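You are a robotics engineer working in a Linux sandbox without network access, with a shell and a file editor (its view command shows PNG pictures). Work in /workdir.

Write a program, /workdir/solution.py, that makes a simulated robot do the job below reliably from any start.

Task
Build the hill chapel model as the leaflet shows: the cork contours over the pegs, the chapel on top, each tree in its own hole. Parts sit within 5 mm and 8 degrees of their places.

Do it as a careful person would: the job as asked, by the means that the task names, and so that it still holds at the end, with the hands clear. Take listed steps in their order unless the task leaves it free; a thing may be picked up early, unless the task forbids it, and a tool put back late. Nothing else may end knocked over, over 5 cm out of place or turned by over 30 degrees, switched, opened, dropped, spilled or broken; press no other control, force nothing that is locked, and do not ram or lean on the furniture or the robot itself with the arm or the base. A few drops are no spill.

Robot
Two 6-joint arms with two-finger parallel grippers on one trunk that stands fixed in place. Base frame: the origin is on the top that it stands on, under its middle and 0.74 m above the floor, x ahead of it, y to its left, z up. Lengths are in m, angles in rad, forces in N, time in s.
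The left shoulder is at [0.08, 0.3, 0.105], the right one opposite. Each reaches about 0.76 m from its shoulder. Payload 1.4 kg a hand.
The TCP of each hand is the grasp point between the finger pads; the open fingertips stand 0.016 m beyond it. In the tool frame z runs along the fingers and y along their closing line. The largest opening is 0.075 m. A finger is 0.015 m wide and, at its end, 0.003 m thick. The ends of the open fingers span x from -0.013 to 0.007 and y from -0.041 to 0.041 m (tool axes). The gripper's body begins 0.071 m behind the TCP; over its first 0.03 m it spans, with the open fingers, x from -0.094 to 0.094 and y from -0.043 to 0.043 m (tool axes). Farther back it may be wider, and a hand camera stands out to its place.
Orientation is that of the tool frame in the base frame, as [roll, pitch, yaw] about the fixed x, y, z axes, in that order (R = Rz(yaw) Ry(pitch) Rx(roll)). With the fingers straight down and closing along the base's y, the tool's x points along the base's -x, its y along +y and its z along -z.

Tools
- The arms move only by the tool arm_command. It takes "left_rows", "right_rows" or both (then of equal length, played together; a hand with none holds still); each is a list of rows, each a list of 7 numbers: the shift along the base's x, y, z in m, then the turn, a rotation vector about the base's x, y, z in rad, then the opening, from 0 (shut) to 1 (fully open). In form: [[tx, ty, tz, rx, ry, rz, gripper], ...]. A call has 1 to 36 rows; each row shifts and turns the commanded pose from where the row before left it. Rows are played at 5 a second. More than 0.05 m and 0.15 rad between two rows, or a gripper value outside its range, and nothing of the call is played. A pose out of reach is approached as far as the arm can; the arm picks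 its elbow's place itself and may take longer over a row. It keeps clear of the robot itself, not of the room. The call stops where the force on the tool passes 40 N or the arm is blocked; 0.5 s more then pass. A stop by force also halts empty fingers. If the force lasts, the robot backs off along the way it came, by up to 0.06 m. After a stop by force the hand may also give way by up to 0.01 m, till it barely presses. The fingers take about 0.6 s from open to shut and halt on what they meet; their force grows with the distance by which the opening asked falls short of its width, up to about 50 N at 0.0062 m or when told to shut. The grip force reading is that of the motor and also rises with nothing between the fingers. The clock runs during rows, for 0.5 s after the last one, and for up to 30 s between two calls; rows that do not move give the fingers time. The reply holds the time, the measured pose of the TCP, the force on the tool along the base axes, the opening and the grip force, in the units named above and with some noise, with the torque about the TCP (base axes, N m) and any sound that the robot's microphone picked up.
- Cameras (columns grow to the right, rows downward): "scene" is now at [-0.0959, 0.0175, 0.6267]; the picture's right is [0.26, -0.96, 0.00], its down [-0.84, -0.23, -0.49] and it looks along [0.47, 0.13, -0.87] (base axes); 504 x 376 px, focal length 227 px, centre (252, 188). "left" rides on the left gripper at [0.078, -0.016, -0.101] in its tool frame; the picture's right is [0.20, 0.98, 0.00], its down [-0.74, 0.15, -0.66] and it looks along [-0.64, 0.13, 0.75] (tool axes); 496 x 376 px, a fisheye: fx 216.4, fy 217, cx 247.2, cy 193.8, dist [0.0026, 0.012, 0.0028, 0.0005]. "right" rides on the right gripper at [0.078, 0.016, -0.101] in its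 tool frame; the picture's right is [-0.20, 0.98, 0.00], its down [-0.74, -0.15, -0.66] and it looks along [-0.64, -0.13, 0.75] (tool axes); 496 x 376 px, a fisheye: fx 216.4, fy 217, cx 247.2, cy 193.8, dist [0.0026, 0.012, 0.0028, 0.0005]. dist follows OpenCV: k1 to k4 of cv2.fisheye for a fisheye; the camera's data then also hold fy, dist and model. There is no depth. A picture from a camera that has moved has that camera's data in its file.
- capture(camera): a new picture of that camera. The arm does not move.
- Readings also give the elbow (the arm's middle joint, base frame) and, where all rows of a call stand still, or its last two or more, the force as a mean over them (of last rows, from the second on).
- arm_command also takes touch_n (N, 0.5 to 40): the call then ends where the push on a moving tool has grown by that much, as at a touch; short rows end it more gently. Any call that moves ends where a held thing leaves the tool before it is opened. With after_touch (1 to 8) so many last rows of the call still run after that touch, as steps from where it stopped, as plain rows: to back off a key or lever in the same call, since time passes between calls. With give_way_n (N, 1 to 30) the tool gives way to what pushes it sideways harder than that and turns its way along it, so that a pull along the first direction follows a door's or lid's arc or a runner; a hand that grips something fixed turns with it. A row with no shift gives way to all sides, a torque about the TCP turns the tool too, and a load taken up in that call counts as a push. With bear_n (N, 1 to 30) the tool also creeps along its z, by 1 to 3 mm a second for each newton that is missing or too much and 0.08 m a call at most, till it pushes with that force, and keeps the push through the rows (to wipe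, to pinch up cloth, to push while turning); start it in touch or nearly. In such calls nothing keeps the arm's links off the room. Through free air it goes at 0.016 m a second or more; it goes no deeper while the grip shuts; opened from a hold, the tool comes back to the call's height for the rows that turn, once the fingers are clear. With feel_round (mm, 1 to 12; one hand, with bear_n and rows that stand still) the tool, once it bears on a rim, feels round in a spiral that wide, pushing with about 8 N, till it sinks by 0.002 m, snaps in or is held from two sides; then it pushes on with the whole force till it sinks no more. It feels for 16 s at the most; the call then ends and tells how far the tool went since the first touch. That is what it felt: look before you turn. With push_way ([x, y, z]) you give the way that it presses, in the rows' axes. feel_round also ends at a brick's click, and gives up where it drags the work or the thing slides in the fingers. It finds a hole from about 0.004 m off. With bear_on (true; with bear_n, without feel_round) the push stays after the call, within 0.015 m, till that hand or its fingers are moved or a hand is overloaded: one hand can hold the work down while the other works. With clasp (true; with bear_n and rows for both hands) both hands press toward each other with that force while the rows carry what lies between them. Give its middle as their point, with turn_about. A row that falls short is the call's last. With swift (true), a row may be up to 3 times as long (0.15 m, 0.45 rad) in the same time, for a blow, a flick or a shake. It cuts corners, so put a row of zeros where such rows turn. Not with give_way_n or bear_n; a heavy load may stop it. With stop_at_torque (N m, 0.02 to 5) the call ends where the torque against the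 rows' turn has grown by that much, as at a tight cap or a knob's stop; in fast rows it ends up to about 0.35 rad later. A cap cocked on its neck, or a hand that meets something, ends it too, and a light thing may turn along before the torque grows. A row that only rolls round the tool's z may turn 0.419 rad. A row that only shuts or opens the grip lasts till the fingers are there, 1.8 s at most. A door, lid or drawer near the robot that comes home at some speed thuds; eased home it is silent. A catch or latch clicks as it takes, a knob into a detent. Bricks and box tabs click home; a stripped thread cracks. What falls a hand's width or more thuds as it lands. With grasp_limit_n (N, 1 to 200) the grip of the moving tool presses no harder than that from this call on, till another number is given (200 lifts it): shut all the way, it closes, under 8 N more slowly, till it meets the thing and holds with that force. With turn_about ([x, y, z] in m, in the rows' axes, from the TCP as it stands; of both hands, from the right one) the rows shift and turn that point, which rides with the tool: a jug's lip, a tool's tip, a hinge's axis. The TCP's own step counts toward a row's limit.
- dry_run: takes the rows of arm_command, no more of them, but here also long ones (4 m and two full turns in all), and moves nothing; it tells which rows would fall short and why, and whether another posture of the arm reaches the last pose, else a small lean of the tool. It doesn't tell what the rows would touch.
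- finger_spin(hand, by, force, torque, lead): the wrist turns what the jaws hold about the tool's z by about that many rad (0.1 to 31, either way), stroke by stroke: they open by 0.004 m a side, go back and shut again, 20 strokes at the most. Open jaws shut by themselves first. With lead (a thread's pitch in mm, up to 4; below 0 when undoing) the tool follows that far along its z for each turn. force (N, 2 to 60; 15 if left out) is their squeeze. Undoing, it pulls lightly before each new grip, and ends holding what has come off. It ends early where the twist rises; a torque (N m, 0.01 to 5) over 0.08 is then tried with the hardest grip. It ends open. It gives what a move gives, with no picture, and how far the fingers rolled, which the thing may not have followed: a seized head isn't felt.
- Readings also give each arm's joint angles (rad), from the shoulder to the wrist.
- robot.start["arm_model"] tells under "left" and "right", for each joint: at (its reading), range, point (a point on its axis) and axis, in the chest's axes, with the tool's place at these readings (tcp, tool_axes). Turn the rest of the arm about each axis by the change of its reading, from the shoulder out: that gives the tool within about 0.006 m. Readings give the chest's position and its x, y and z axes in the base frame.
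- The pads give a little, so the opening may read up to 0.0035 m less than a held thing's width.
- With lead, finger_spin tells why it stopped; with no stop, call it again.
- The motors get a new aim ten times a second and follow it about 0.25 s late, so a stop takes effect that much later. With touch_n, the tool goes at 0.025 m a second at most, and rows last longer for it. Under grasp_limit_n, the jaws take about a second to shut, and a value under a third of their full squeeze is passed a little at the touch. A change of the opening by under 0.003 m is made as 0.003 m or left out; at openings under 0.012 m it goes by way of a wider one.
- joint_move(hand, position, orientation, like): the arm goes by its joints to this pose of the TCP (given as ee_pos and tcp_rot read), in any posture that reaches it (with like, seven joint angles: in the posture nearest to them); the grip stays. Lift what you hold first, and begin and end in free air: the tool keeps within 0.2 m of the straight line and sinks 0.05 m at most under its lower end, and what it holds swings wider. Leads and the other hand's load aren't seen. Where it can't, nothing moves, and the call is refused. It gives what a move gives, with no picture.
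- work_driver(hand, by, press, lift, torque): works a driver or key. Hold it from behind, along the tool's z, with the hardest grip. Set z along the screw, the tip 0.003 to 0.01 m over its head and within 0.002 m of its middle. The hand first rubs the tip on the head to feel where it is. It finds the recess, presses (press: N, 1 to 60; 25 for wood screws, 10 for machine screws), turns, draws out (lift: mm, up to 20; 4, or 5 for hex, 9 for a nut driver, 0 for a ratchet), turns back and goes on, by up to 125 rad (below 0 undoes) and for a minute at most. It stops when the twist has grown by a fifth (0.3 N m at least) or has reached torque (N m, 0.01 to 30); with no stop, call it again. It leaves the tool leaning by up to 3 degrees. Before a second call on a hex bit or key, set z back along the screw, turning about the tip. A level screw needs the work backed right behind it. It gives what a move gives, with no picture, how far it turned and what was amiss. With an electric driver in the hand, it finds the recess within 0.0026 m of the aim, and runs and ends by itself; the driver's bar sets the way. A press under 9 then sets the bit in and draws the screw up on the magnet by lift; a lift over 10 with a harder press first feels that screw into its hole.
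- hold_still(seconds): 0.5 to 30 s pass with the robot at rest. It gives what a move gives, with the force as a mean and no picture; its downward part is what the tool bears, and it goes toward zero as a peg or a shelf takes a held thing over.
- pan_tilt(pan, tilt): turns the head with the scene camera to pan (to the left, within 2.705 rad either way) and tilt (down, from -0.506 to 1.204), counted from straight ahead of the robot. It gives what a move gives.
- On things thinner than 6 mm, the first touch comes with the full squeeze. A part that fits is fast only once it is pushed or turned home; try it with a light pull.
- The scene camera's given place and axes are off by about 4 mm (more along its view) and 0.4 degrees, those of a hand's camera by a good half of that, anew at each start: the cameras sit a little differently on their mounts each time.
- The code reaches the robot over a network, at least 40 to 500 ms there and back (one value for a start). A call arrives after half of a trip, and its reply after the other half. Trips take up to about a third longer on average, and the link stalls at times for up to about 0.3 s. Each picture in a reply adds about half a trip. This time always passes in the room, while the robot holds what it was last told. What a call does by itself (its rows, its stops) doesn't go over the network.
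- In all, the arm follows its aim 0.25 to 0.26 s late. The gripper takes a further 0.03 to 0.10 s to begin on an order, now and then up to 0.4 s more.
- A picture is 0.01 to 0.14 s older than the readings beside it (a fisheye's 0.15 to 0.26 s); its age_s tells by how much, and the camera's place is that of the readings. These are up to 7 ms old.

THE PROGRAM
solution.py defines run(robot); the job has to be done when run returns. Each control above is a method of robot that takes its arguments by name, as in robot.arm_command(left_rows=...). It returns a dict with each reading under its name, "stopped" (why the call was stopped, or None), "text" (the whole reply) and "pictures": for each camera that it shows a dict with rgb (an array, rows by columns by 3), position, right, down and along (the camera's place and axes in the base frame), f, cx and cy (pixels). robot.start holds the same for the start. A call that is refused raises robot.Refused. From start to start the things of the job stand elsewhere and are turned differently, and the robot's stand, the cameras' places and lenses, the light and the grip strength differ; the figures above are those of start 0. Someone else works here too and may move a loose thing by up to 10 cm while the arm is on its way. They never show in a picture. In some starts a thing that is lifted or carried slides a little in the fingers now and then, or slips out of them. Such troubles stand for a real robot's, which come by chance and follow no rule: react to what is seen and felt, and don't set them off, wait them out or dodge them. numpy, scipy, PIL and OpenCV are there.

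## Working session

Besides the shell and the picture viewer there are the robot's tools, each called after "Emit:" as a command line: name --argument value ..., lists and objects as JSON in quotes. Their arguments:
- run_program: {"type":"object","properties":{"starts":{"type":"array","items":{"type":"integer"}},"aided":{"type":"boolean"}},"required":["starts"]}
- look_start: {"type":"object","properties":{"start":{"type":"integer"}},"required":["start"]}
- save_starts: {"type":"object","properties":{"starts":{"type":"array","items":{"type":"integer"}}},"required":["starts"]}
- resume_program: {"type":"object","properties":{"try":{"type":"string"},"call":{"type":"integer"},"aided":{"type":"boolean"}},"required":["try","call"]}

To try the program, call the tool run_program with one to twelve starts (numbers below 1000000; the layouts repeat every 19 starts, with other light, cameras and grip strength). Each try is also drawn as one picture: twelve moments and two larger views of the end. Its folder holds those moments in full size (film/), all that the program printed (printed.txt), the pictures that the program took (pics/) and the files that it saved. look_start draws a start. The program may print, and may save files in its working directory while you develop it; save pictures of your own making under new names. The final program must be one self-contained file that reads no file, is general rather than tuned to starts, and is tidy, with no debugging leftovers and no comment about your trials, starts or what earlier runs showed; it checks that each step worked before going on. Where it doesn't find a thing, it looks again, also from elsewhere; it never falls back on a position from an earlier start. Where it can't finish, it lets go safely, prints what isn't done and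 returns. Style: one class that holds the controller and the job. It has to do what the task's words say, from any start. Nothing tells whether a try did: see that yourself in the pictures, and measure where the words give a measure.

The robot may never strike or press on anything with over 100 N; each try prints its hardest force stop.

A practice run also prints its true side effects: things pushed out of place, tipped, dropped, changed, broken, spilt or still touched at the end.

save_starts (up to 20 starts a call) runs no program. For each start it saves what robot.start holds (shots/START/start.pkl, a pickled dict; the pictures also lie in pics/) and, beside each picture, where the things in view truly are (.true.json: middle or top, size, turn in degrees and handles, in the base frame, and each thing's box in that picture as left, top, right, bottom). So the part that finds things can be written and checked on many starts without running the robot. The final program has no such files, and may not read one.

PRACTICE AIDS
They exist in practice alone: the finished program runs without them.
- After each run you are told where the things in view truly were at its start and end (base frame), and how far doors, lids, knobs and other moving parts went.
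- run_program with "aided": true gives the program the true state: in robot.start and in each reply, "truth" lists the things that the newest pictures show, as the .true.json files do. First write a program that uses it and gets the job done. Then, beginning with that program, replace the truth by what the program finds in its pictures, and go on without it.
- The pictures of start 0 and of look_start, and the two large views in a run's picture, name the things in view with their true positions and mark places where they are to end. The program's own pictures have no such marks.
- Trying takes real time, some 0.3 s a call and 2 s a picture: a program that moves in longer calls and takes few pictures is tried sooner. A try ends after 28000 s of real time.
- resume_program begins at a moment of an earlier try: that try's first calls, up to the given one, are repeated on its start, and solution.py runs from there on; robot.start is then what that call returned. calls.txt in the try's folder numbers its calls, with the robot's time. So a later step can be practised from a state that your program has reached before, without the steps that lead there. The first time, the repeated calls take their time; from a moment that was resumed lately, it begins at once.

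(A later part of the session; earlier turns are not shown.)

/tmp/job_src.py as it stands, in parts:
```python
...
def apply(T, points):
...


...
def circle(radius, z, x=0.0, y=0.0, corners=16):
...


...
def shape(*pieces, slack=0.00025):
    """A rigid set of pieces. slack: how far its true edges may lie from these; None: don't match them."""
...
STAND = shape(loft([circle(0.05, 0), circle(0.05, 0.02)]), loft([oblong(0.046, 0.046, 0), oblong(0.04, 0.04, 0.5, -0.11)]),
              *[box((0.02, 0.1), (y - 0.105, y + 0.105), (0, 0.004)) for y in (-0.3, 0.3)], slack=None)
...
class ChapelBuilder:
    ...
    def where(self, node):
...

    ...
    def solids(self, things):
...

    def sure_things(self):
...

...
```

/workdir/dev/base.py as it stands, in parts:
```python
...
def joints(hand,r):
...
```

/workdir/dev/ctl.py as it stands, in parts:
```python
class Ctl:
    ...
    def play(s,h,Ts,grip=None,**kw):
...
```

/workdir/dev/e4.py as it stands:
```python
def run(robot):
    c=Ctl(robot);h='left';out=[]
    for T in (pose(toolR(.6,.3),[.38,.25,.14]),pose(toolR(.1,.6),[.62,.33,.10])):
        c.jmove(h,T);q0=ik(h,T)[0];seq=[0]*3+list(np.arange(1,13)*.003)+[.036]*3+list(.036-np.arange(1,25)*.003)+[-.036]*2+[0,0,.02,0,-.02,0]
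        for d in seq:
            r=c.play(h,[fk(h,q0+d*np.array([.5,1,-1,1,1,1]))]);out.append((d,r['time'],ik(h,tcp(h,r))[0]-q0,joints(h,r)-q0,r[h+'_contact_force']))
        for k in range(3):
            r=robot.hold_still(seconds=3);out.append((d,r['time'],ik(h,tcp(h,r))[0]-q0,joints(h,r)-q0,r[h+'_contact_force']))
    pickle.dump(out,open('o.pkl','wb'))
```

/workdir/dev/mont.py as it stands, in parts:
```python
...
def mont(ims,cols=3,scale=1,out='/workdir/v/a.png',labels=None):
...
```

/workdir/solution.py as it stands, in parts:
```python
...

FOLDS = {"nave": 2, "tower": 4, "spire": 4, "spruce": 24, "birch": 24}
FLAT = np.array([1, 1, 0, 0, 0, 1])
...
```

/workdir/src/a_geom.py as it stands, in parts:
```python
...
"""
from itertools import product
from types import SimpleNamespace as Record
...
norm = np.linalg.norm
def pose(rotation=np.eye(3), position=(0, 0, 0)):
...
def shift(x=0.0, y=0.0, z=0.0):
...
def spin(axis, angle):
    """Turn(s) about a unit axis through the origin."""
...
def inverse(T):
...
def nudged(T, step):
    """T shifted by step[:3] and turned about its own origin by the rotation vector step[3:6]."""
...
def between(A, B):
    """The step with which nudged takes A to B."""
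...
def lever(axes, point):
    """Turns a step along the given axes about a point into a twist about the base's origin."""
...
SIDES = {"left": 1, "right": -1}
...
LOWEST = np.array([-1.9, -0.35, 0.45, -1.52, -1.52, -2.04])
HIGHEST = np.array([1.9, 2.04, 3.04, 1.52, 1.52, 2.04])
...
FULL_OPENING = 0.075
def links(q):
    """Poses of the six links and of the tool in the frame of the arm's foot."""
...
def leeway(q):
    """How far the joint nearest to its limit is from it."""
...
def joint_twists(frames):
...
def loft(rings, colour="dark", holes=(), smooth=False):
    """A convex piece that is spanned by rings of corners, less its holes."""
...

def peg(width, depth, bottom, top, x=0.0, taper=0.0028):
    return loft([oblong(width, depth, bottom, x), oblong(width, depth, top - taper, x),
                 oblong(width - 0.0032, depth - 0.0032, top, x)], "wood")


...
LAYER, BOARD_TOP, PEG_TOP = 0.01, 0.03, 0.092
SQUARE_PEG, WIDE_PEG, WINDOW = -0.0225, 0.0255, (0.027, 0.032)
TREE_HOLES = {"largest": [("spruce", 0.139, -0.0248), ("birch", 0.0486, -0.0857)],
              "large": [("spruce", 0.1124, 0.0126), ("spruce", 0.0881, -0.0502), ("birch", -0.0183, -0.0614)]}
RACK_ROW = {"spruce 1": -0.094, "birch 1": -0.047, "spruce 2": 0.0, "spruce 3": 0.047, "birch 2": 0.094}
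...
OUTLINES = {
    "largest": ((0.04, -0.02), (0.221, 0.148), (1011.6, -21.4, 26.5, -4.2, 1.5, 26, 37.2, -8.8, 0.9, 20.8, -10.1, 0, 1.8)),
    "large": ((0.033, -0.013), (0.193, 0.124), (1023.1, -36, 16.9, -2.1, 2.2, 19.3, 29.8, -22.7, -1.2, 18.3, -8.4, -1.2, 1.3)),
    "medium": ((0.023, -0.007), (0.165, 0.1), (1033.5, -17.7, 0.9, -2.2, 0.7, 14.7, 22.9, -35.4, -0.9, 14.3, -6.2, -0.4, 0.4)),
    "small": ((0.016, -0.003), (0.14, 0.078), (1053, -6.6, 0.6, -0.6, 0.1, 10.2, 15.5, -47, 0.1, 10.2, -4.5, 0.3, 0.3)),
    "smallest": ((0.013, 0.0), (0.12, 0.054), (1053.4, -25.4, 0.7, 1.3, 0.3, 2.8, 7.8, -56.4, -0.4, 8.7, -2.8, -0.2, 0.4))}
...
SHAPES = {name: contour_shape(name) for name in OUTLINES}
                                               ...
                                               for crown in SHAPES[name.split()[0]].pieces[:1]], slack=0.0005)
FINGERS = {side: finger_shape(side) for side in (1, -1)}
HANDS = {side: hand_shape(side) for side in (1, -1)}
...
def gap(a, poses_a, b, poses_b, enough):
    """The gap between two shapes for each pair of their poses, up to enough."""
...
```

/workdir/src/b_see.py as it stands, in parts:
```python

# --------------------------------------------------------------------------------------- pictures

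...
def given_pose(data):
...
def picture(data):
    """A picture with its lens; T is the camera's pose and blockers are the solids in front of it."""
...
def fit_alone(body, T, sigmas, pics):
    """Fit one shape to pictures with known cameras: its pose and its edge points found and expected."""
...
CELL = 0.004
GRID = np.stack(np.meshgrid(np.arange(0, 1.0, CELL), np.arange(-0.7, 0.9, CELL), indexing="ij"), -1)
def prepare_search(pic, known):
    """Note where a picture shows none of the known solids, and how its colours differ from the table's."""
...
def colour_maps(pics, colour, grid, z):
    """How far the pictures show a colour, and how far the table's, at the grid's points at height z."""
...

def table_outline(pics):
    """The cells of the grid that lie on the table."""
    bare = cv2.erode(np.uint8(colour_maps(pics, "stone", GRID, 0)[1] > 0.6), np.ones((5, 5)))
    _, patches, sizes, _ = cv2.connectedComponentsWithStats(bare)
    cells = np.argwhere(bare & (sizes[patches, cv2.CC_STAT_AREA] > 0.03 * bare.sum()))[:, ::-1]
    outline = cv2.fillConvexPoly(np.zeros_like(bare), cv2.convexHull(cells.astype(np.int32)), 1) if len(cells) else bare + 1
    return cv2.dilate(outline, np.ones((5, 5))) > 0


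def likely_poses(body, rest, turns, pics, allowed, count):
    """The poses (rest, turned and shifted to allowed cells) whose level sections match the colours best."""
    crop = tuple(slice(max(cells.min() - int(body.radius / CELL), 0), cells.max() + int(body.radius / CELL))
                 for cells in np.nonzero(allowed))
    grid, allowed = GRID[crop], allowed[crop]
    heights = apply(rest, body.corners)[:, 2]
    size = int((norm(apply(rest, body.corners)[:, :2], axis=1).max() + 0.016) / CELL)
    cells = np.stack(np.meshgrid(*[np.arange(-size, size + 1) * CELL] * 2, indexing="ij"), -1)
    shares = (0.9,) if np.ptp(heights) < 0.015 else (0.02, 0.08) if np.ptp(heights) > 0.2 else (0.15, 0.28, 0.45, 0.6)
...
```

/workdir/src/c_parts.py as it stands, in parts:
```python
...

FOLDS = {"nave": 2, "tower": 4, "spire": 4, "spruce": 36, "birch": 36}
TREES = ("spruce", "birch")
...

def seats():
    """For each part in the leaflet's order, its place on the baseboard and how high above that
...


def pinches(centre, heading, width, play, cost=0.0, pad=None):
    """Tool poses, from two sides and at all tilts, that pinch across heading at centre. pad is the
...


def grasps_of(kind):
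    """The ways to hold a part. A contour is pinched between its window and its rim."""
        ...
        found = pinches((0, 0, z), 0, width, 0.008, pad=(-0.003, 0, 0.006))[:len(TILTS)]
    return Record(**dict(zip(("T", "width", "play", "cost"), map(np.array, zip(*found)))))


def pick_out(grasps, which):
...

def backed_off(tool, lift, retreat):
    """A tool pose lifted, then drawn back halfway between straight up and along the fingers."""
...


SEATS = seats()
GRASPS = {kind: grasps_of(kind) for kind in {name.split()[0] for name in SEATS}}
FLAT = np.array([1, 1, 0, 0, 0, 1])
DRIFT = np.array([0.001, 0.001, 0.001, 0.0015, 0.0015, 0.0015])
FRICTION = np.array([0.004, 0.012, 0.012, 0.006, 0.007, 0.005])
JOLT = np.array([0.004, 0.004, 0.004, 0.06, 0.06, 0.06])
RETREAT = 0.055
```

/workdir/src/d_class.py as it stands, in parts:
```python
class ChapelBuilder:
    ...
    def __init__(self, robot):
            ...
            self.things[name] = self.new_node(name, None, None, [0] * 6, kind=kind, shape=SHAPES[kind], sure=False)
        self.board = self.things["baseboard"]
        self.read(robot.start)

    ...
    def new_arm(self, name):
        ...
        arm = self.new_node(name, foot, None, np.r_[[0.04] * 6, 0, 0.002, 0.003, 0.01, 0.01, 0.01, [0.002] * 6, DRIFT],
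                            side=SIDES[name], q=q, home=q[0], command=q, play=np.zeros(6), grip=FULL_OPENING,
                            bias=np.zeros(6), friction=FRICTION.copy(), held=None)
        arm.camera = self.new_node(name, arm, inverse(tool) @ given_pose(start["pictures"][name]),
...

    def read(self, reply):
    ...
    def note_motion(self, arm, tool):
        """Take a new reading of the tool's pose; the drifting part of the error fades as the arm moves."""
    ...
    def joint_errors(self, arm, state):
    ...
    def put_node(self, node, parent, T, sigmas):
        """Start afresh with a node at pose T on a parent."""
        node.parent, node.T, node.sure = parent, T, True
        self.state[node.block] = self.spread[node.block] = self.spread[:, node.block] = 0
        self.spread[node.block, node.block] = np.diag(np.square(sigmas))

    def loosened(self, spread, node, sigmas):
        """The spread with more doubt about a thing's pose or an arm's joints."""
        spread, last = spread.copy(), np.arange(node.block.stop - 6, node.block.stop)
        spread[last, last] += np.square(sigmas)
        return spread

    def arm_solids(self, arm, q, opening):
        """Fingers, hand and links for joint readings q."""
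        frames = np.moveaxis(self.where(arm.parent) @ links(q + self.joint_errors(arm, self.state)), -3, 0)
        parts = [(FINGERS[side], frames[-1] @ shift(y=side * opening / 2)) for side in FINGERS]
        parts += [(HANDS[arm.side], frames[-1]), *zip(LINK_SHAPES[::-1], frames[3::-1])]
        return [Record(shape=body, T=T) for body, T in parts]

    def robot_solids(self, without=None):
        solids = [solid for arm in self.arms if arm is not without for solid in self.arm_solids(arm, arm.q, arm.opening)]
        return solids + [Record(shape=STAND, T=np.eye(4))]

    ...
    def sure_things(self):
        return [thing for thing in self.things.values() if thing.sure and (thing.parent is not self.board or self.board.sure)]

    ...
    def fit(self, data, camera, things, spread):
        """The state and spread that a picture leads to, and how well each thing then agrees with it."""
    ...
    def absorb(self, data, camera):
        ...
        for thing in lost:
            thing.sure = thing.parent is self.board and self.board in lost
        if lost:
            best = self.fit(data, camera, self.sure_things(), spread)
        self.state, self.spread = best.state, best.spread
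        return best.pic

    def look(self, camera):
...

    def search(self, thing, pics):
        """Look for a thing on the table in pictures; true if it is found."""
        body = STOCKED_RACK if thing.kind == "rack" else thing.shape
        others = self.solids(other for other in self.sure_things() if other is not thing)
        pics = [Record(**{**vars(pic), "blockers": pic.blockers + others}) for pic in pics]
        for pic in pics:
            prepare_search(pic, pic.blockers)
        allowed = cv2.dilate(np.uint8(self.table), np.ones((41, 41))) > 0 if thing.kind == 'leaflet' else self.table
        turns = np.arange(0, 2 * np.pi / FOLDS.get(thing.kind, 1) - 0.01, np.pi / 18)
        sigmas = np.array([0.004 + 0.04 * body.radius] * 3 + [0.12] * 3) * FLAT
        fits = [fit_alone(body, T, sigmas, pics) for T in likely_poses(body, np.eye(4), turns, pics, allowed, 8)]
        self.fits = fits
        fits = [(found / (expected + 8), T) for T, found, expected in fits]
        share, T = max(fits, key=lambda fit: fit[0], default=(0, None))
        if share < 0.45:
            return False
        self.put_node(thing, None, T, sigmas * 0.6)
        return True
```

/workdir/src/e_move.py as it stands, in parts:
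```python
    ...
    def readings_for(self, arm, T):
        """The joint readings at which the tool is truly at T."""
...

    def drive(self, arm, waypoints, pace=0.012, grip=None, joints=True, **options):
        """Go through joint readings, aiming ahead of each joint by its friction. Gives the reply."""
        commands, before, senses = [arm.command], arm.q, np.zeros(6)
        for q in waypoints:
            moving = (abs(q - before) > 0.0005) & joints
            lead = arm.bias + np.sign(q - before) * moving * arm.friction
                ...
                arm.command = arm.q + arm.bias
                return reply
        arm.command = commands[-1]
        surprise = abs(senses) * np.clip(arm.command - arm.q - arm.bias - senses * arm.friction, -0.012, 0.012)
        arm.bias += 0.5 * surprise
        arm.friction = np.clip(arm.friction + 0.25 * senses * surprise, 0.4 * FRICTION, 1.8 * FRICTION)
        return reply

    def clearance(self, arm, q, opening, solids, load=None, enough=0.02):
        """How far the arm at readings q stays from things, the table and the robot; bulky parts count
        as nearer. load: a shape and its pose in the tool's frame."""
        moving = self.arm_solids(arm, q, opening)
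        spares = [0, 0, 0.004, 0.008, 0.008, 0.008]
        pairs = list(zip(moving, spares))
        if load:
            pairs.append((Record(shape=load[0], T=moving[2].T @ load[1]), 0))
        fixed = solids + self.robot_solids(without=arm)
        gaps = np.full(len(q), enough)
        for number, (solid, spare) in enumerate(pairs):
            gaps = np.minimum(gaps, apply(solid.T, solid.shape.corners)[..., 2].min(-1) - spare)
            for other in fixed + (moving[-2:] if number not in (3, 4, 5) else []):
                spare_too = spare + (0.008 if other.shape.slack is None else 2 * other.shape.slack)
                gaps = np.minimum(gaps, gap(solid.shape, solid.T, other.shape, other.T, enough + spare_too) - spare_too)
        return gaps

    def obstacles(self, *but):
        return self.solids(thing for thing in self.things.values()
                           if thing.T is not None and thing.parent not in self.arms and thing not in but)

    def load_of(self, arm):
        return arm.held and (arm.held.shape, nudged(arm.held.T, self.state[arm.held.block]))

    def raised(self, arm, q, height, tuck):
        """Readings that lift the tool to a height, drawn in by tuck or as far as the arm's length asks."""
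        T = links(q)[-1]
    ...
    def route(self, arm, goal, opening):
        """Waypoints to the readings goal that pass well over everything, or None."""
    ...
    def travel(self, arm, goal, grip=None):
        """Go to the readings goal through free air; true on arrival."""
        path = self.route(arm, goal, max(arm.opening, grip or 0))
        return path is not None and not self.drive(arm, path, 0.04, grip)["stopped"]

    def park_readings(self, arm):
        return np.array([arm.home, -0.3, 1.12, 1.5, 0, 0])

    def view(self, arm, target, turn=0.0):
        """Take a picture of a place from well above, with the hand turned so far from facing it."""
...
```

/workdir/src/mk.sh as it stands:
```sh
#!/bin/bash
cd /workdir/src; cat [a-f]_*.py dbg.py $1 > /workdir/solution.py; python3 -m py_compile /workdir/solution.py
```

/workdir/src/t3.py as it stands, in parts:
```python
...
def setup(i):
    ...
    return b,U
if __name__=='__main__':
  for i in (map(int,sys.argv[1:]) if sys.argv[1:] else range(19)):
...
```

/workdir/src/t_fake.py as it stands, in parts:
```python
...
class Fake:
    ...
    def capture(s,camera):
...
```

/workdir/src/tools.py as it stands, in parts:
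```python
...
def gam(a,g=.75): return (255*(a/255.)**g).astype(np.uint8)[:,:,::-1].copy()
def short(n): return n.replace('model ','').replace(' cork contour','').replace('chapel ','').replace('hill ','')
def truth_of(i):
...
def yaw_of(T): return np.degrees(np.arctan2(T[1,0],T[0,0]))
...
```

View /workdir/runs/009_start4/pics/000_scene.png

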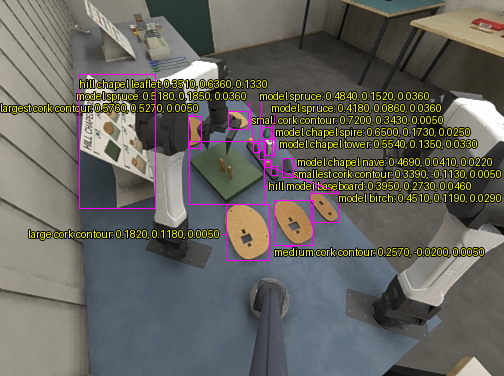

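View /workdir/runs/007_start0/film.png

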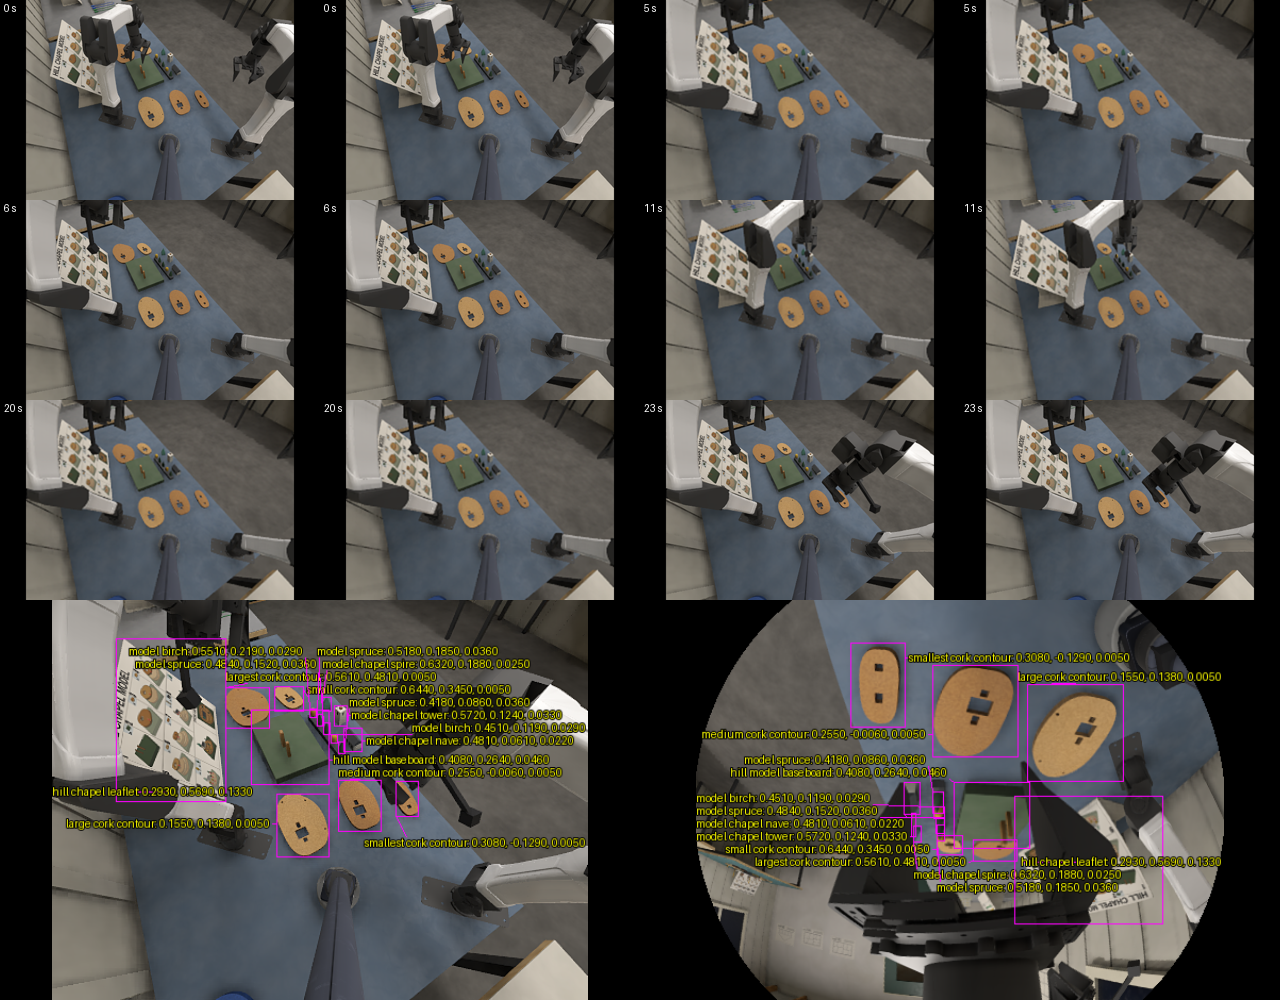

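```bash
cd /workdir/src; cat > t4.py <<'E'
from t3 import *
def top(b,S=420,extra=()):
    im=np.full((int(1.0*S),int(1.3*S),3),255,np.uint8)
    px=lambda P:np.c_[(0.8-P[:,1])*S,(0.9-P[:,0])*S].astype(np.int32)
    for a in b.arms:
        c=px(b.where(a.parent)[None,:3,3])[0]
        for r in (.05,.2,.5,.65): cv2.circle(im,tuple(map(int,c)),int(r*S),(200,200,200),1)
    for s in b.solids(b.sure_things())+[Record(shape=STAND,T=np.eye(4))]+list(extra):
        for p in s.shape.pieces:
            for q in (p,*p.holes):
                cv2.polylines(im,[cv2.convexHull(px(apply(s.T,q.rings.reshape(-1,3))))],True,(0,0,0),1)
    return im
if __name__=='__main__':
    ims=[]
    for i in (0,4,9,1,14,13):
        b,U=setup(i);im=top(b);cv2.putText(im,str(i),(5,20),0,.7,(0,0,255));ims.append(im)
        print(i,{n:(T[:2,3].round(3).tolist(),round(yaw_of(T))) for n,T in U.items() if ' ' not in n})
    mont(ims,3,1,'/workdir/v/c06.png')
E
python3 t4.py
```

```text
0 {'baseboard': ([0.368, 0.253], 41), 'largest': ([0.516, 0.466], 46), 'large': ([0.121, 0.127], 42), 'medium': ([0.231, -0.012], 34), 'small': ([0.631, 0.334], 53), 'smallest': ([0.298, -0.136], 34), 'nave': ([0.481, 0.061], 44), 'tower': ([0.572, 0.124], 53), 'spire': ([0.632, 0.188], 21), 'leaflet': ([0.293, 0.569], 31), 'rack': ([0.484, 0.152], 45)}
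4 {'baseboard': ([0.359, 0.251], 57), 'largest': ([0.529, 0.524], 31), 'large': ([0.148, 0.108], 40), 'medium': ([0.233, -0.028], 39), 'small': ([0.707, 0.332], 52), 'smallest': ([0.33, -0.121], 43), 'nave': ([0.469, 0.041], 20), 'tower': ([0.554, 0.135], 42), 'spire': ([0.65, 0.173], 45), 'leaflet': ([0.351, 0.636], 39), 'rack': ([0.484, 0.152], 45)}
9 {'baseboard': ([0.364, 0.265], 46), 'largest': ([0.54, 0.521], 36), 'large': ([0.116, 0.142], 29), 'medium': ([0.249, 0.016], 40), 'small': ([0.689, 0.284], 48), 'smallest': ([0.319, -0.115], 64), 'nave': ([0.501, 0.051], 15), 'tower': ([0.572, 0.265], 59), 'spire': ([0.587, 0.146], 46), 'leaflet': ([0.306, 0.605], 44), 'rack': ([0.484, 0.152], 45)}
1 {'baseboard': ([0.435, -0.065], 3), 'largest': ([0.722, -0.054], -5), 'large': ([0.187, -0.009], -13), 'medium': ([0.169, -0.194], 1), 'small': ([0.726, -0.233], 3), 'smallest': ([0.221, -0.311], 2), 'nave': ([0.352, -0.302], 7), 'tower': ([0.433, -0.306], -5), 'spire': ([0.611, -0.229], 1), 'leaflet': ([0.557, 0.231], -20), 'rack': ([0.45, -0.235], 0)}
14 {'baseboard': ([0.423, -0.086], 0), 'largest': ([0.731, -0.066], 1), 'large': ([0.152, -0.002], 37), 'medium': ([0.17, -0.18], 0), 'small': ([0.703, -0.302], 8), 'smallest': ([0.171, -0.298], 12), 'nave': ([0.368, -0.303], -7), 'tower': ([0.585, -0.303], 4), 'spire': ([0.624, -0.178], 8), 'leaflet': ([0.724, 0.195], -11), 'rack': ([0.45, -0.235], 0)}
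13 {'baseboard': ([0.333, 0.225], 50), 'largest': ([0.491, 0.457], 46), 'large': ([0.132, 0.073], 41), 'medium': ([0.225, -0.051], 44), 'small': ([0.705, 0.308], 36), 'smallest': ([0.362, -0.086], 50), 'nave': ([0.478, 0.033], 24), 'tower': ([0.548, 0.125], 29), 'spire': ([0.603, 0.17], 34), 'leaflet': ([0.309, 0.63], 22), 'rack': ([0.484, 0.152], 45)}
```

View /workdir/v/c06.png

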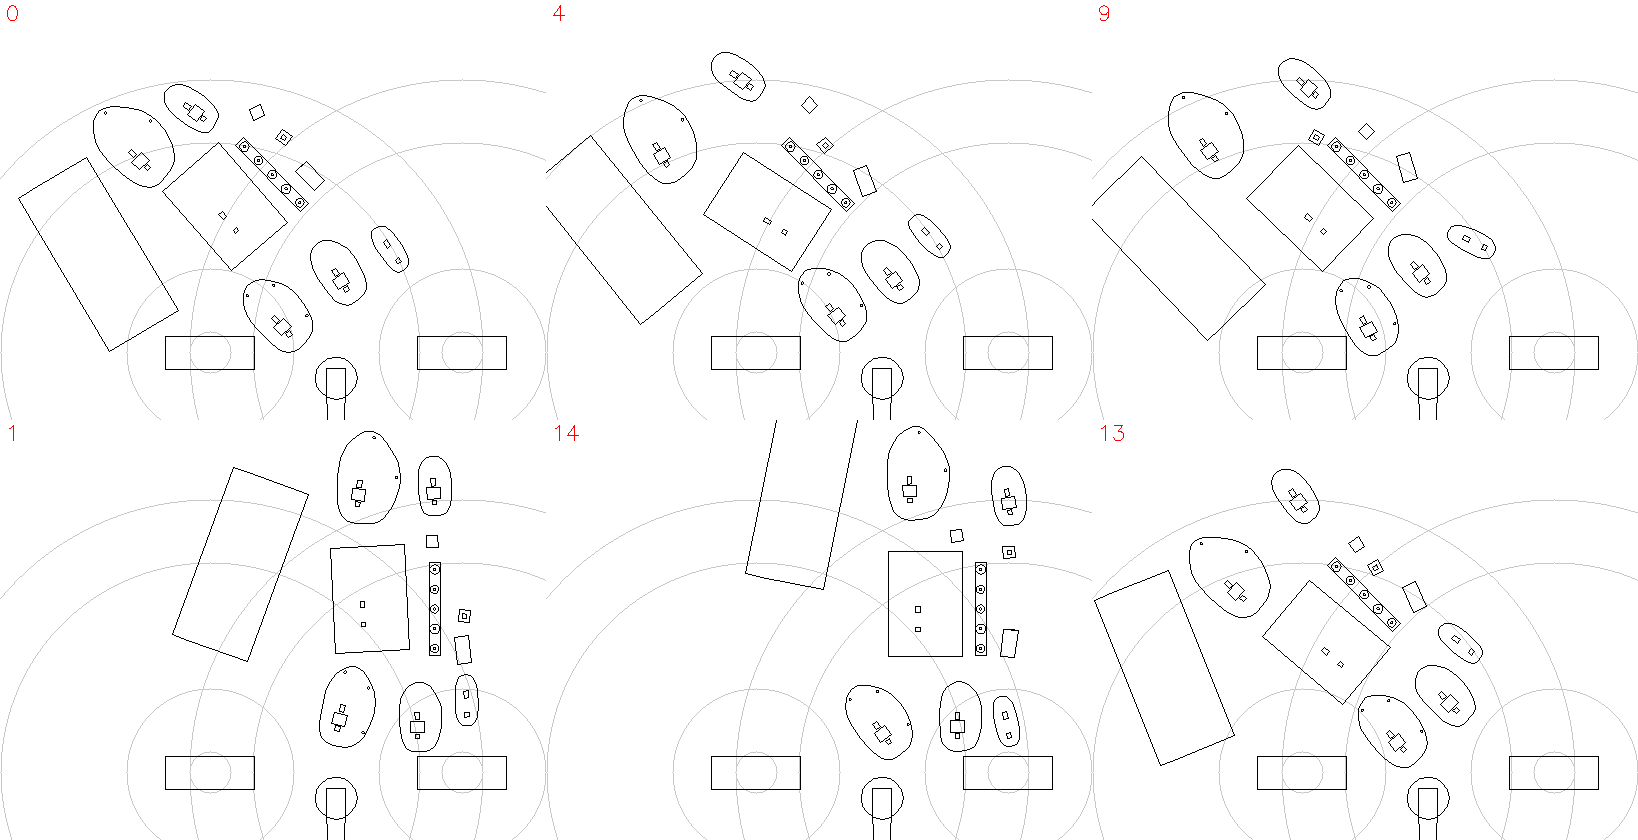

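```bash
cd /workdir/src; mkdir -p /workdir/bak; cp -r /workdir/src /workdir/bak/src01
python3 - <<'E'
import re
def sub(f,a,b,c=1):
    s=open(f).read(); assert s.count(a)>=1,(f,a); open(f,'w').write(s.replace(a,b) if c==0 else s.replace(a,b,c))
# geometry
s=open('a_geom.py').read()
i=s.index('STOCKED_RACK'); j=s.index('FINGERS = {side')
open('a_geom.py','w').write(s[:i]+s[j:])
sub('a_geom.py','''def peg(width''','''def moved(piece, T):
    return loft(apply(T, piece.rings), piece.colour, [moved(hole, T) for hole in piece.holes], piece.smooth)


def peg(width''')
# pictures
s=open('b_see.py').read()
i=s.index('def table_outline'); j=s.index('def likely_poses')
open('b_see.py','w').write(s[:i]+'''def table_cells(pics):
    """The cells of the grid that lie on the table, and those of them that are seen to be bare."""
    bare = cv2.erode(np.uint8(colour_maps(pics, "stone", GRID, 0)[1] > 0.6), np.ones((5, 5)))
    _, patches, sizes, _ = cv2.connectedComponentsWithStats(bare)
    bare &= sizes[patches, cv2.CC_STAT_AREA] > 0.03 * bare.sum()
    cells = np.argwhere(bare)[:, ::-1].astype(np.int32)
    outline = cv2.fillConvexPoly(np.zeros_like(bare), cv2.convexHull(cells), 1) if len(cells) else bare + 1
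    return [cv2.dilate(mask, np.ones((5, 5))) > 0 for mask in (outline, bare)]


def cells_at(points):
    """The index of the grid's cells under points."""
    cells = np.clip(np.round((points[..., :2] - GRID[0, 0]) / CELL).astype(int), 0, np.array(GRID.shape[:2]) - 1)
    return cells[..., 0], cells[..., 1]


'''+s[j:])
s=open('c_parts.py').read()
i=s.index('def seats'); j=s.index('def pinches')
s=s[:i]+'''def stages():
    """The leaflet's steps. Each lists seats: the kind of part, its pose on the baseboard, and the
    height above that pose at which it first meets its peg or hole."""
    def seat(kind, x, y, z, mouth):
        return Record(name=f"{kind} at ({x:.3f}, {y:.3f})", kind=kind, T=shift(x, y, z), mouth=mouth, part=None)

    levels = {name: BOARD_TOP + LAYER * number for number, name in enumerate(OUTLINES)}
    summit = levels["smallest"] + LAYER
    return [*[[seat(name, 0, 0, z, PEG_TOP - z)] for name, z in levels.items()],
            [seat(kind, x, 0, summit, PEG_TOP - summit) for kind, x in (("nave", WIDE_PEG), ("tower", SQUARE_PEG))],
            [seat("spire", SQUARE_PEG, 0, summit + 0.058, 0.008)],
            [seat(kind, x, y, levels[name], LAYER) for name, holes in TREE_HOLES.items() for kind, x, y in holes]]


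def likenesses(kind):
    """The turns that leave a part looking the same."""
    return spin(Z, np.linspace(0, 2 * np.pi, FOLDS.get(kind, 1), endpoint=False))


def misfit(kind, T, goal):
    """The step from a goal to a part's pose T, but for turns that don't show."""
    step = min((between(goal @ turn, T) for turn in likenesses(kind)), key=lambda step: norm(step[3:]))
    return step * np.r_[np.ones(5), kind not in TREES]


'''+s[j:]
s=s.replace('"spruce": 36, "birch": 36}','"spruce": 24, "birch": 24}')
s=s.replace('''SEATS = seats()
GRASPS = {kind: grasps_of(kind) for kind in {name.split()[0] for name in SEATS}}
''','''GRASPS = {kind: grasps_of(kind) for kind in [*OUTLINES, *FOLDS]}
PRESSES = grasp_table(pinches((0, 0, LAYER), 0, 0.044, 0))
''')
s=s.replace('''    return Record(**dict(zip(("T", "width", "play", "cost"), map(np.array, zip(*found)))))
''','''    return grasp_table(found)
''')
s=s.replace('''def grasps_of(kind):''','''def grasp_table(grasps):
    return Record(**dict(zip(("T", "width", "play", "cost"), map(np.array, zip(*grasps)))))


def grasps_of(kind):''')
s+='''SCATTER = 0.002
SLIDE = np.array([0.0008, 0.0003, 0.0008, 0.008, 0.03, 0.012])
SNUG = np.array([0.0003, 0.0003, 0.0002, 0.002, 0.002, 0.008])
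BOUNDS = np.array([0.003, 0.003, 0.0025, 0.06, 0.06, 0.07])
'''
open('c_parts.py','w').write(s)

sub('d_class.py','''        self.board = self.things["baseboard"]
''','''        self.board, self.rack, self.stages = self.things["baseboard"], self.things["rack"], stages()
        self.table = self.bare = self.latest = None
''')
sub('d_class.py','''        node.parent, node.T, node.sure = parent, T, True
        self.state[node.block] = self.spread[node.block] = self.spread[:, node.block] = 0
        self.spread[node.block, node.block] = np.diag(np.square(sigmas))

    def loosened(self, spread, node, sigmas):
        """The spread with more doubt about a thing's pose or an arm's joints."""
        spread, last = spread.copy(), np.arange(node.block.stop - 6, node.block.stop)
        spread[last, last] += np.square(sigmas)
        return spread
''','''        node.parent, node.T, node.sure = parent, T, True
        self.state[node.block] = self.spread[node.block] = self.spread[:, node.block] = 0
        self.loosen(node, sigmas)

    def loosened(self, spread, node, sigmas):
        """The spread with more doubt about an arm's joints or a thing's pose; a held one turns about the pads."""
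        spread, last, causes = spread.copy(), slice(node.block.stop - 6, node.block.stop), np.diag(sigmas)
        if node.parent in self.arms:
            causes = lever(np.eye(3), 0.008 * Z - node.T[:3, 3]) @ causes
        spread[last, last] += causes @ causes.T
        return spread

    def loosen(self, node, sigmas):
        self.spread = self.loosened(self.spread, node, sigmas)

    def relative(self, node, parent):
        return inverse(self.where(parent)) @ self.where(node)
''')
sub('d_class.py','''    def robot_solids(self, without=None):
        solids = [solid for arm in self.arms if arm is not without for solid in self.arm_solids(arm, arm.q, arm.opening)]
''','''    def robot_solids(self, without=None, parked=False):
        solids = [solid for arm in self.arms if arm is not without
                  for solid in self.arm_solids(arm, arm.parked if parked else arm.q, arm.opening)]
''')
sub('d_class.py','''side=SIDES[name], q=q, home=q[0], command=q, play=np.zeros(6), grip=FULL_OPENING,
                            bias=np.zeros(6), friction=FRICTION.copy(), held=None)''','''side=SIDES[name], q=q, command=q, parked=np.array([q[0], -0.3, 1.12, 1.5, 0, 0]), held=None,
                            grip=FULL_OPENING, play=np.zeros(6), bias=np.zeros(6), friction=FRICTION.copy())''')
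sub('d_class.py','''if thing.sure and (thing.parent is not self.board or self.board.sure)]''','''if thing.sure and getattr(thing.parent, "sure", True)]''')
sub('d_class.py','''            thing.sure = thing.parent is self.board and self.board in lost
''','''            thing.sure = thing.parent in lost
''')
sub('d_class.py','''        self.state, self.spread = best.state, best.spread
        return best.pic''','''        self.state, self.spread, self.latest = best.state, best.spread, best.pic
        return best.pic''')
s=open('d_class.py').read()
i=s.index('    def search(')
open('d_class.py','w').write(s[:i]+'''    def search(self, thing, pics):
        """Look for a thing, with what rides on it, on the table in pictures; true if it is found."""
        riders = [moved(piece, rider.T) for rider in self.things.values() if rider.parent is thing and rider.sure
                  for piece in rider.shape.pieces]
        body = shape(*thing.shape.pieces, *riders, slack=0.0005) if riders else thing.shape
        others = self.solids(self.sure_things())
        pics = [Record(**{**vars(pic), "blockers": pic.blockers + others}) for pic in pics]
        for pic in pics:
            prepare_search(pic, pic.blockers)
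        allowed = cv2.dilate(np.uint8(self.table), np.ones((41, 41))) > 0 if thing.kind == "leaflet" else self.table
        turns = np.arange(0, 2 * np.pi / FOLDS.get(thing.kind, 1) - 0.01, np.pi / 18)
        sigmas = np.array([0.003 + 0.07 * body.radius] * 3 + [0.12] * 3) * FLAT
        fits = [fit_alone(body, T, sigmas, pics) for T in likely_poses(body, np.eye(4), turns, pics, allowed, 8)]
        share, T = max([(found / (expected + 8), T) for T, found, expected in fits], key=lambda fit: fit[0], default=(0, None))
        if share < 0.45:
            return False
        if self.board.T is not None:
            T = max(T @ likenesses(thing.kind), key=lambda turned: turned[:3, 0] @ self.where(self.board)[:3, 0])
        self.put_node(thing, None, T, sigmas * 0.6)
        return True
''')

sub('e_move.py','''    def drive(self, arm, waypoints, pace=0.012, grip=None, joints=True, **options):
        """Go through joint readings, aiming ahead of each joint by its friction. Gives the reply."""''','''    def drive(self, arm, waypoints, pace=0.012, grip=None, free=True, **options):
        """Go through joint readings, aiming ahead of each joint by its friction, which is learnt
        in free air. True unless the move was stopped."""''')
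sub('e_move.py','(abs(q - before) > 0.0005) & joints','abs(q - before) > 0.0005')
sub('e_move.py','''                return reply
        arm.command = commands[-1]
        surprise = abs(senses) * np''','''                return False
        arm.command = commands[-1]
        surprise = free * abs(senses) * np''')
sub('e_move.py','''1.8 * FRICTION)
        return reply
''','''1.8 * FRICTION)
        return True

    def glide(self, arm, poses, pace=0.016, **options):
        """Move the tool in straight lines through true poses."""
        path = [self.where(arm)]
        for T in poses:
            start, step = path[-1], between(path[-1], T)
            path += [nudged(start, share * step) for share in np.linspace(0, 1, int(norm(step[:3]) / 0.015) + 2)[1:]]
        return self.drive(arm, np.clip(self.readings_for(arm, np.array(path[1:])), LOWEST, HIGHEST), pace, **options)

    def settle(self, arm, T, point, weights, tolerance, tries=3, **options):
        """Bring the tool to pose T, as judged at a point in its frame. Each joint that moves stops a
        little at random, so only those move that gain more than that. Gives the error that remains."""
        for attempt in range(tries + 1):
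            frames = self.where(arm.parent) @ links(arm.q + self.joint_errors(arm, self.state))
            here = frames[-1] @ shift(*point)
            error = weights * between(here, T @ shift(*point))
            effects = weights[:, None] * (lever(np.eye(3), -here[:3, 3]) @ joint_twists(frames))
            effects = effects * np.array(list(product((0, 1), repeat=6)))[:, None]
            steps = np.linalg.solve(effects.swapaxes(1, 2) @ effects + 2e-5 * np.eye(6), (error @ effects)[..., None])
            risks = ((effects @ steps)[..., 0] - error) ** 2 + ((SCATTER * effects) ** 2).sum(2)
            step = steps[risks.sum(1).argmin(), :, 0]
            if norm(error) < tolerance or attempt == tries or not step.any():
                break
            if not self.drive(arm, [np.clip(arm.q + step, LOWEST, HIGHEST)], **options):
                return np.inf
        return norm(error)
''')
sub('e_move.py','self.robot_solids(without=arm)','self.robot_solids(without=arm, parked=True)')
sub('e_move.py','''    def load_of(self, arm):
        return arm.held and (arm.held.shape, nudged(arm.held.T, self.state[arm.held.block]))
''','''    def load_of(self, arm):
        return arm.held and (arm.held.shape, self.relative(arm.held, arm))
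''')
sub('e_move.py','''        """Go to the readings goal through free air; true on arrival."""
        path = self.route(arm, goal, max(arm.opening, grip or 0))
        return path is not None and not self.drive(arm, path, 0.04, grip)["stopped"]

    def park_readings(self, arm):
        return np.array([arm.home, -0.3, 1.12, 1.5, 0, 0])
''','''        """Go to the readings goal through free air, with the other arm parked; true on arrival."""
        if goal is not arm.parked and not all(self.park(other) for other in self.arms if other is not arm):
            return False
        path = self.route(arm, goal, max(arm.opening, grip or 0))
        return path is not None and self.drive(arm, path, 0.04, grip)

    def park(self, arm):
        return abs(arm.q - arm.parked).max() < 0.08 or self.travel(arm, arm.parked)
''')
E
cat > e_plan.py <<'E'

    # ----------------------------------------------------------------------------------- planning

    def strain(self, arm, tools, care=1.0):
        """Readings for tool poses, and what it costs the arm to hold them (infinite beyond its reach)."""
        q = self.readings_for(arm, tools)
        slack = leeway(q)
        costs = 0.04 / np.maximum(slack, 0.01) + 0.1 * (q[..., [1, 4, 5]] ** 2).sum(-1)
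        return q, np.where((slack > 0.02 * care) & (tools[..., 2, 2] < -0.3), costs, np.inf)

    def ways(self, arm, kind, grasps, T, mouth, others, putting, care=1.0):
        """What it costs with each grasp to take a part from pose T or to put it there (infinite if
        the arm can't), and how the part is best turned, or let go above T, for that."""
        body, variants, extras = SHAPES[kind], np.eye(4)[None], np.zeros(1)
        if kind in TREES or (kind in FOLDS and putting):
            variants = likenesses(kind)
            extras = 3.0 * (kind not in TREES) * (np.arange(len(variants)) > 0)
        elif putting and mouth > 0.025:
            drops = np.arange(0, mouth - 0.02, 0.008)
            variants, extras = shift(z=drops), 12 * drops
        variant, number = np.indices((len(variants), len(grasps.T))).reshape(2, -1)
        poses = T @ variants[variant]
        tools, lift = poses @ grasps.T[number], rise(mouth) - variants[variant, 2, 3]
        steps = [tools, backed_off(tools, lift / 2, 0), *[backed_off(tools, lift, RETREAT * share) for share in (0, 0.5, 1)]]
        q, strains = self.strain(arm, np.array(steps), care)
        costs = grasps.cost[number] + extras[variant] + strains.max(0)
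        alive, least = np.flatnonzero(np.isfinite(costs)), np.full(len(costs), 0.008)
        opening = grasps.width[number] + grasps.play[number] * (RELEASE if putting else 2)
        for step in (0, 2, 4, 1, 3):
            if not len(alive):
                break
            load = (body, inverse(grasps.T[number[alive]])) if step > 2 else None
            hand = self.arm_solids(arm, q[step, alive], opening[alive])[:3]
            own = [gap(part.shape, part.T, body, poses[alive], 0.008) for part in hand]
            gaps = np.min([self.clearance(arm, q[step, alive], opening[alive], others, load, 0.008), *own], 0)
            least[alive] = np.minimum(least[alive], gaps)
            alive = alive[gaps > 0.0025 * care - 0.0017]
        table = np.full(len(costs), np.inf)
        table[alive] = costs[alive] + 0.002 / (least[alive] + 0.002)
        table = table.reshape(len(variants), -1)
        return table.min(0), variants[table.argmin(0)]

    def options(self, kind, T, mouth, others, putting):
        """The costs of the ways to take or put a part, by arm and grasp."""
        return np.array([self.ways(arm, kind, GRASPS[kind], T, mouth, others, putting)[0] for arm in self.arms])

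    def goal_of(self, seat):
        return self.where(self.board) @ seat.T

    def depth_of(self, thing):
        """How far a part has to be lifted to come off its peg or out of its hole."""
        if thing.parent is self.rack:
            return 0.016
        offsets = [(self.relative(thing, self.board)[:3, 3] - seat.T[:3, 3], seat.mouth)
                   for stage in self.stages for seat in stage if seat.kind == thing.kind]
        return max([0] + [mouth - offset[2] for offset, mouth in offsets if norm(offset[:2]) < 0.004])

    def takes(self, thing):
        return self.options(thing.kind, self.where(thing), self.depth_of(thing), self.obstacles(thing), False)

    def choose(self, seats):
        """Which of a step's open seats to fill next, and with which part, so that the others stay easy."""
        used = [seat.part for stage in self.stages for seat in stage]
        parts = [thing for thing in self.things.values() if thing not in used and thing.kind in {seat.kind for seat in seats}]
        pairings = [order for order in permutations(parts, len(seats)) if all(a.kind == b.kind for a, b in zip(order, seats))]
        if len(seats) == 1 or any(part.T is None for part in parts):
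            return pairings[0][0], seats[0]
        takes, costs, standing = {part.name: self.takes(part) for part in parts}, {}, self.obstacles(*parts)
        for seat in seats:
            filled = [Record(shape=SHAPES[other.kind], T=self.goal_of(other)) for other in seats if other is not seat]
            now, last = [self.options(seat.kind, self.goal_of(seat), seat.mouth, standing + more, True) for more in ([], filled)]
            for part in parts:
                if part.kind == seat.kind:
                    take, relay = takes[part.name], 4 if part.kind not in TREES else 30
                    first, later = [min((take + put).min(), take.min() + put.min() + relay, 40) for put in (now, last)]
                    costs[part.name, seat.name] = (first, min(later, first + 10))
        return min(((sum(costs[part.name, seat.name][seat is not seats[first]] for part, seat in zip(order, seats)),
                     order[first], seats[first]) for order in pairings for first in range(len(seats))),
                   key=lambda choice: choice[0])[1:]

    def resting_places(self, thing, others):
        """Upright poses for a part on the bare table, and how much room each leaves."""
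        places = GRID[::6, ::6][self.bare[::6, ::6]]
        yaws = np.arctan2(*self.where(self.board)[1::-1, 0]) + np.radians(np.arange(0, 360, 30))
        poses = (shift(*places.T)[:, None] @ spin(Z, yaws)).reshape(-1, 4, 4)
        margin = cv2.erode(np.uint8(self.bare), np.ones((11, 11))) > 0
        poses = poses[margin[cells_at(apply(poses, thing.shape.pieces[0].rings[0, ::3 if thing.kind in OUTLINES else 1]))].all(1)]
        room = np.full(len(poses), 0.03)
        for other in others + self.robot_solids(parked=True):
            free = np.flatnonzero(room > 0.012)
            room[free] = np.minimum(room[free], gap(thing.shape, poses[free], other.shape, other.T, 0.03))
        return poses[room > 0.012], room[room > 0.012]

    def relay(self, thing, grasps, takes, puts, others):
        """Where to set a part down so that it can be taken anew and put on its seat: the cost of it
        all, that pose, and the cost by arm and grasp of getting it there."""
        def reach(costs, grasps):
            found = np.full(len(poses), np.inf)
            for arm, row in zip(self.arms, costs):
                some = np.argsort(row)[:min(np.isfinite(row).sum(), 24)]
                strains = self.strain(arm, poses[:, None] @ grasps.T[some], 4)[1]
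                found = np.minimum(found, (strains + row[some]).min(1, initial=np.inf))
            return found

        poses, room = self.resting_places(thing, others)
        guesses = reach(takes, grasps) + reach(puts, GRASPS[thing.kind]) + 0.02 / room
        guesses += 2 * norm(poses[:, :3, 3] - self.where(thing)[:3, 3], axis=1)
        best = (np.inf, None, None)
        for attempt in range(30):
            if not np.isfinite(guesses).any() or (attempt > 3 and best[1] is not None):
                break
            T = poses[guesses.argmin()]
            guesses[(norm(poses[:, :3, 3] - T[:3, 3], axis=1) < 0.04) & (poses[:, :3, 0] @ T[:3, 0] > 0.8)] = np.inf
            there = takes + [self.ways(arm, thing.kind, grasps, T, 0, others, True)[0] for arm in self.arms]
            onward = puts + self.options(thing.kind, T, 0, others, False) if np.isfinite(there).any() else there
            if there.min() + onward.min() < best[0]:
                best = (there.min() + onward.min(), T, there)
        return best

    def plan(self, thing, seat):
        """The arm and the grasp that take a part next, and the pose on the table where it is to be
        set down on its way (None: straight to its seat); or None."""
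        others, takes = self.obstacles(thing), self.takes(thing)
        puts = self.options(thing.kind, self.goal_of(seat), seat.mouth, others, True)
        costs, spot = takes + puts, None
        if thing.kind not in TREES and np.isfinite(takes.min() + puts.min()) and costs.min() > takes.min() + puts.min() + 2.5:
            cost, T, there = self.relay(thing, GRASPS[thing.kind], takes, puts, others)
            if cost < costs.min() + 1:
                costs, spot = there, T
        if np.isinf(costs.min()):
            return None
        number, grasp = np.unravel_index(costs.argmin(), costs.shape)
        return self.arms[number], pick_out(GRASPS[thing.kind], [grasp]), spot
E
cat > f_job.py <<'E'

    # ----------------------------------------------------------------------------------- handling

    def approach(self, arm, thing, grasp):
        """Bring the open hand over a part, following it if it has been moved. Gives the tool's pose
        in the part's frame, or None."""
        for _ in range(3):
            depth = self.depth_of(thing)
            cost, turn = self.ways(arm, thing.kind, grasp, self.where(thing), depth, self.obstacles(thing), False, 0.3)
            tool = self.where(thing) @ turn[0] @ grasp.T[0]
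            hover = self.readings_for(arm, backed_off(tool, rise(depth), RETREAT))
            if np.isinf(cost[0]) or not self.travel(arm, hover, grasp.width[0] + 2 * grasp.play[0]):
                return None
            self.look(arm.camera)
            if thing not in self.sure_things():
                return None
            if (abs(between(tool, self.where(thing) @ turn[0] @ grasp.T[0])) < 3 * BOUNDS).all():
                return turn[0] @ grasp.T[0]
        return None

    def take(self, arm, thing, grasp):
        """Pick a part up; true if it is in the hand."""
        hold, lift = self.approach(arm, thing, grasp), rise(self.depth_of(thing))
        if hold is None:
            return False
        pads, weights = 0.01 * Z, np.array([1, 1, 1, 0.05, 0.05, 0.03])
        near = self.glide(arm, [backed_off(self.where(thing) @ hold, lift, 0)])
        before = self.where(thing) @ hold
        self.look(arm.camera)
        tool = self.where(thing) @ hold
        near = near and thing.sure and (abs(between(before, tool)) < 2 * BOUNDS).all()
        if near and self.settle(arm, backed_off(tool, lift, 0), pads, weights, 0.002, 2) < 0.004 and self.glide(arm, [tool]):
            if self.settle(arm, tool, pads, weights, 0.0015, 2) < 0.004 and self.drive(arm, [], grip=0):
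                if -0.006 < arm.opening - grasp.width[0] < 0.004:
                    # The pads centre the part and turn it square to themselves.
                    step = between(inverse(hold), self.relative(thing, arm) @ np.eye(4)) 
                    drift = between(np.eye(4), self.relative(thing, arm) @ hold) * (1, 0, 1, 0.5, 1, 0.5)
                    self.put_node(thing, arm, nudged(np.eye(4), drift) @ inverse(hold), 1.5 * SLIDE)
                    arm.held, arm.width = thing, arm.opening
                    tool = self.where(arm)
                    self.glide(arm, [backed_off(tool, lift, 0), backed_off(tool, lift, RETREAT)], free=False)
                    return self.holds(arm)
                self.loosen(thing, JOLT * (FLAT if thing.parent is None else 1))
        self.withdraw(arm, grasp.width[0] + 2 * grasp.play[0], lift)
        self.look(arm.camera)
        return False

    def holds(self, arm):
        """Whether the hand still holds its part; one that has slipped out counts as lost."""
        if arm.held and arm.opening < arm.width - 0.007:
            thing, arm.held = arm.held, None
            self.put_node(thing, None, self.where(thing), JOLT)
            thing.sure = False
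        return bool(arm.held)

    def withdraw(self, arm, opening, lift):
        """Open the fingers and draw them back."""
        self.drive(arm, [], grip=opening)
        tool = self.where(arm)
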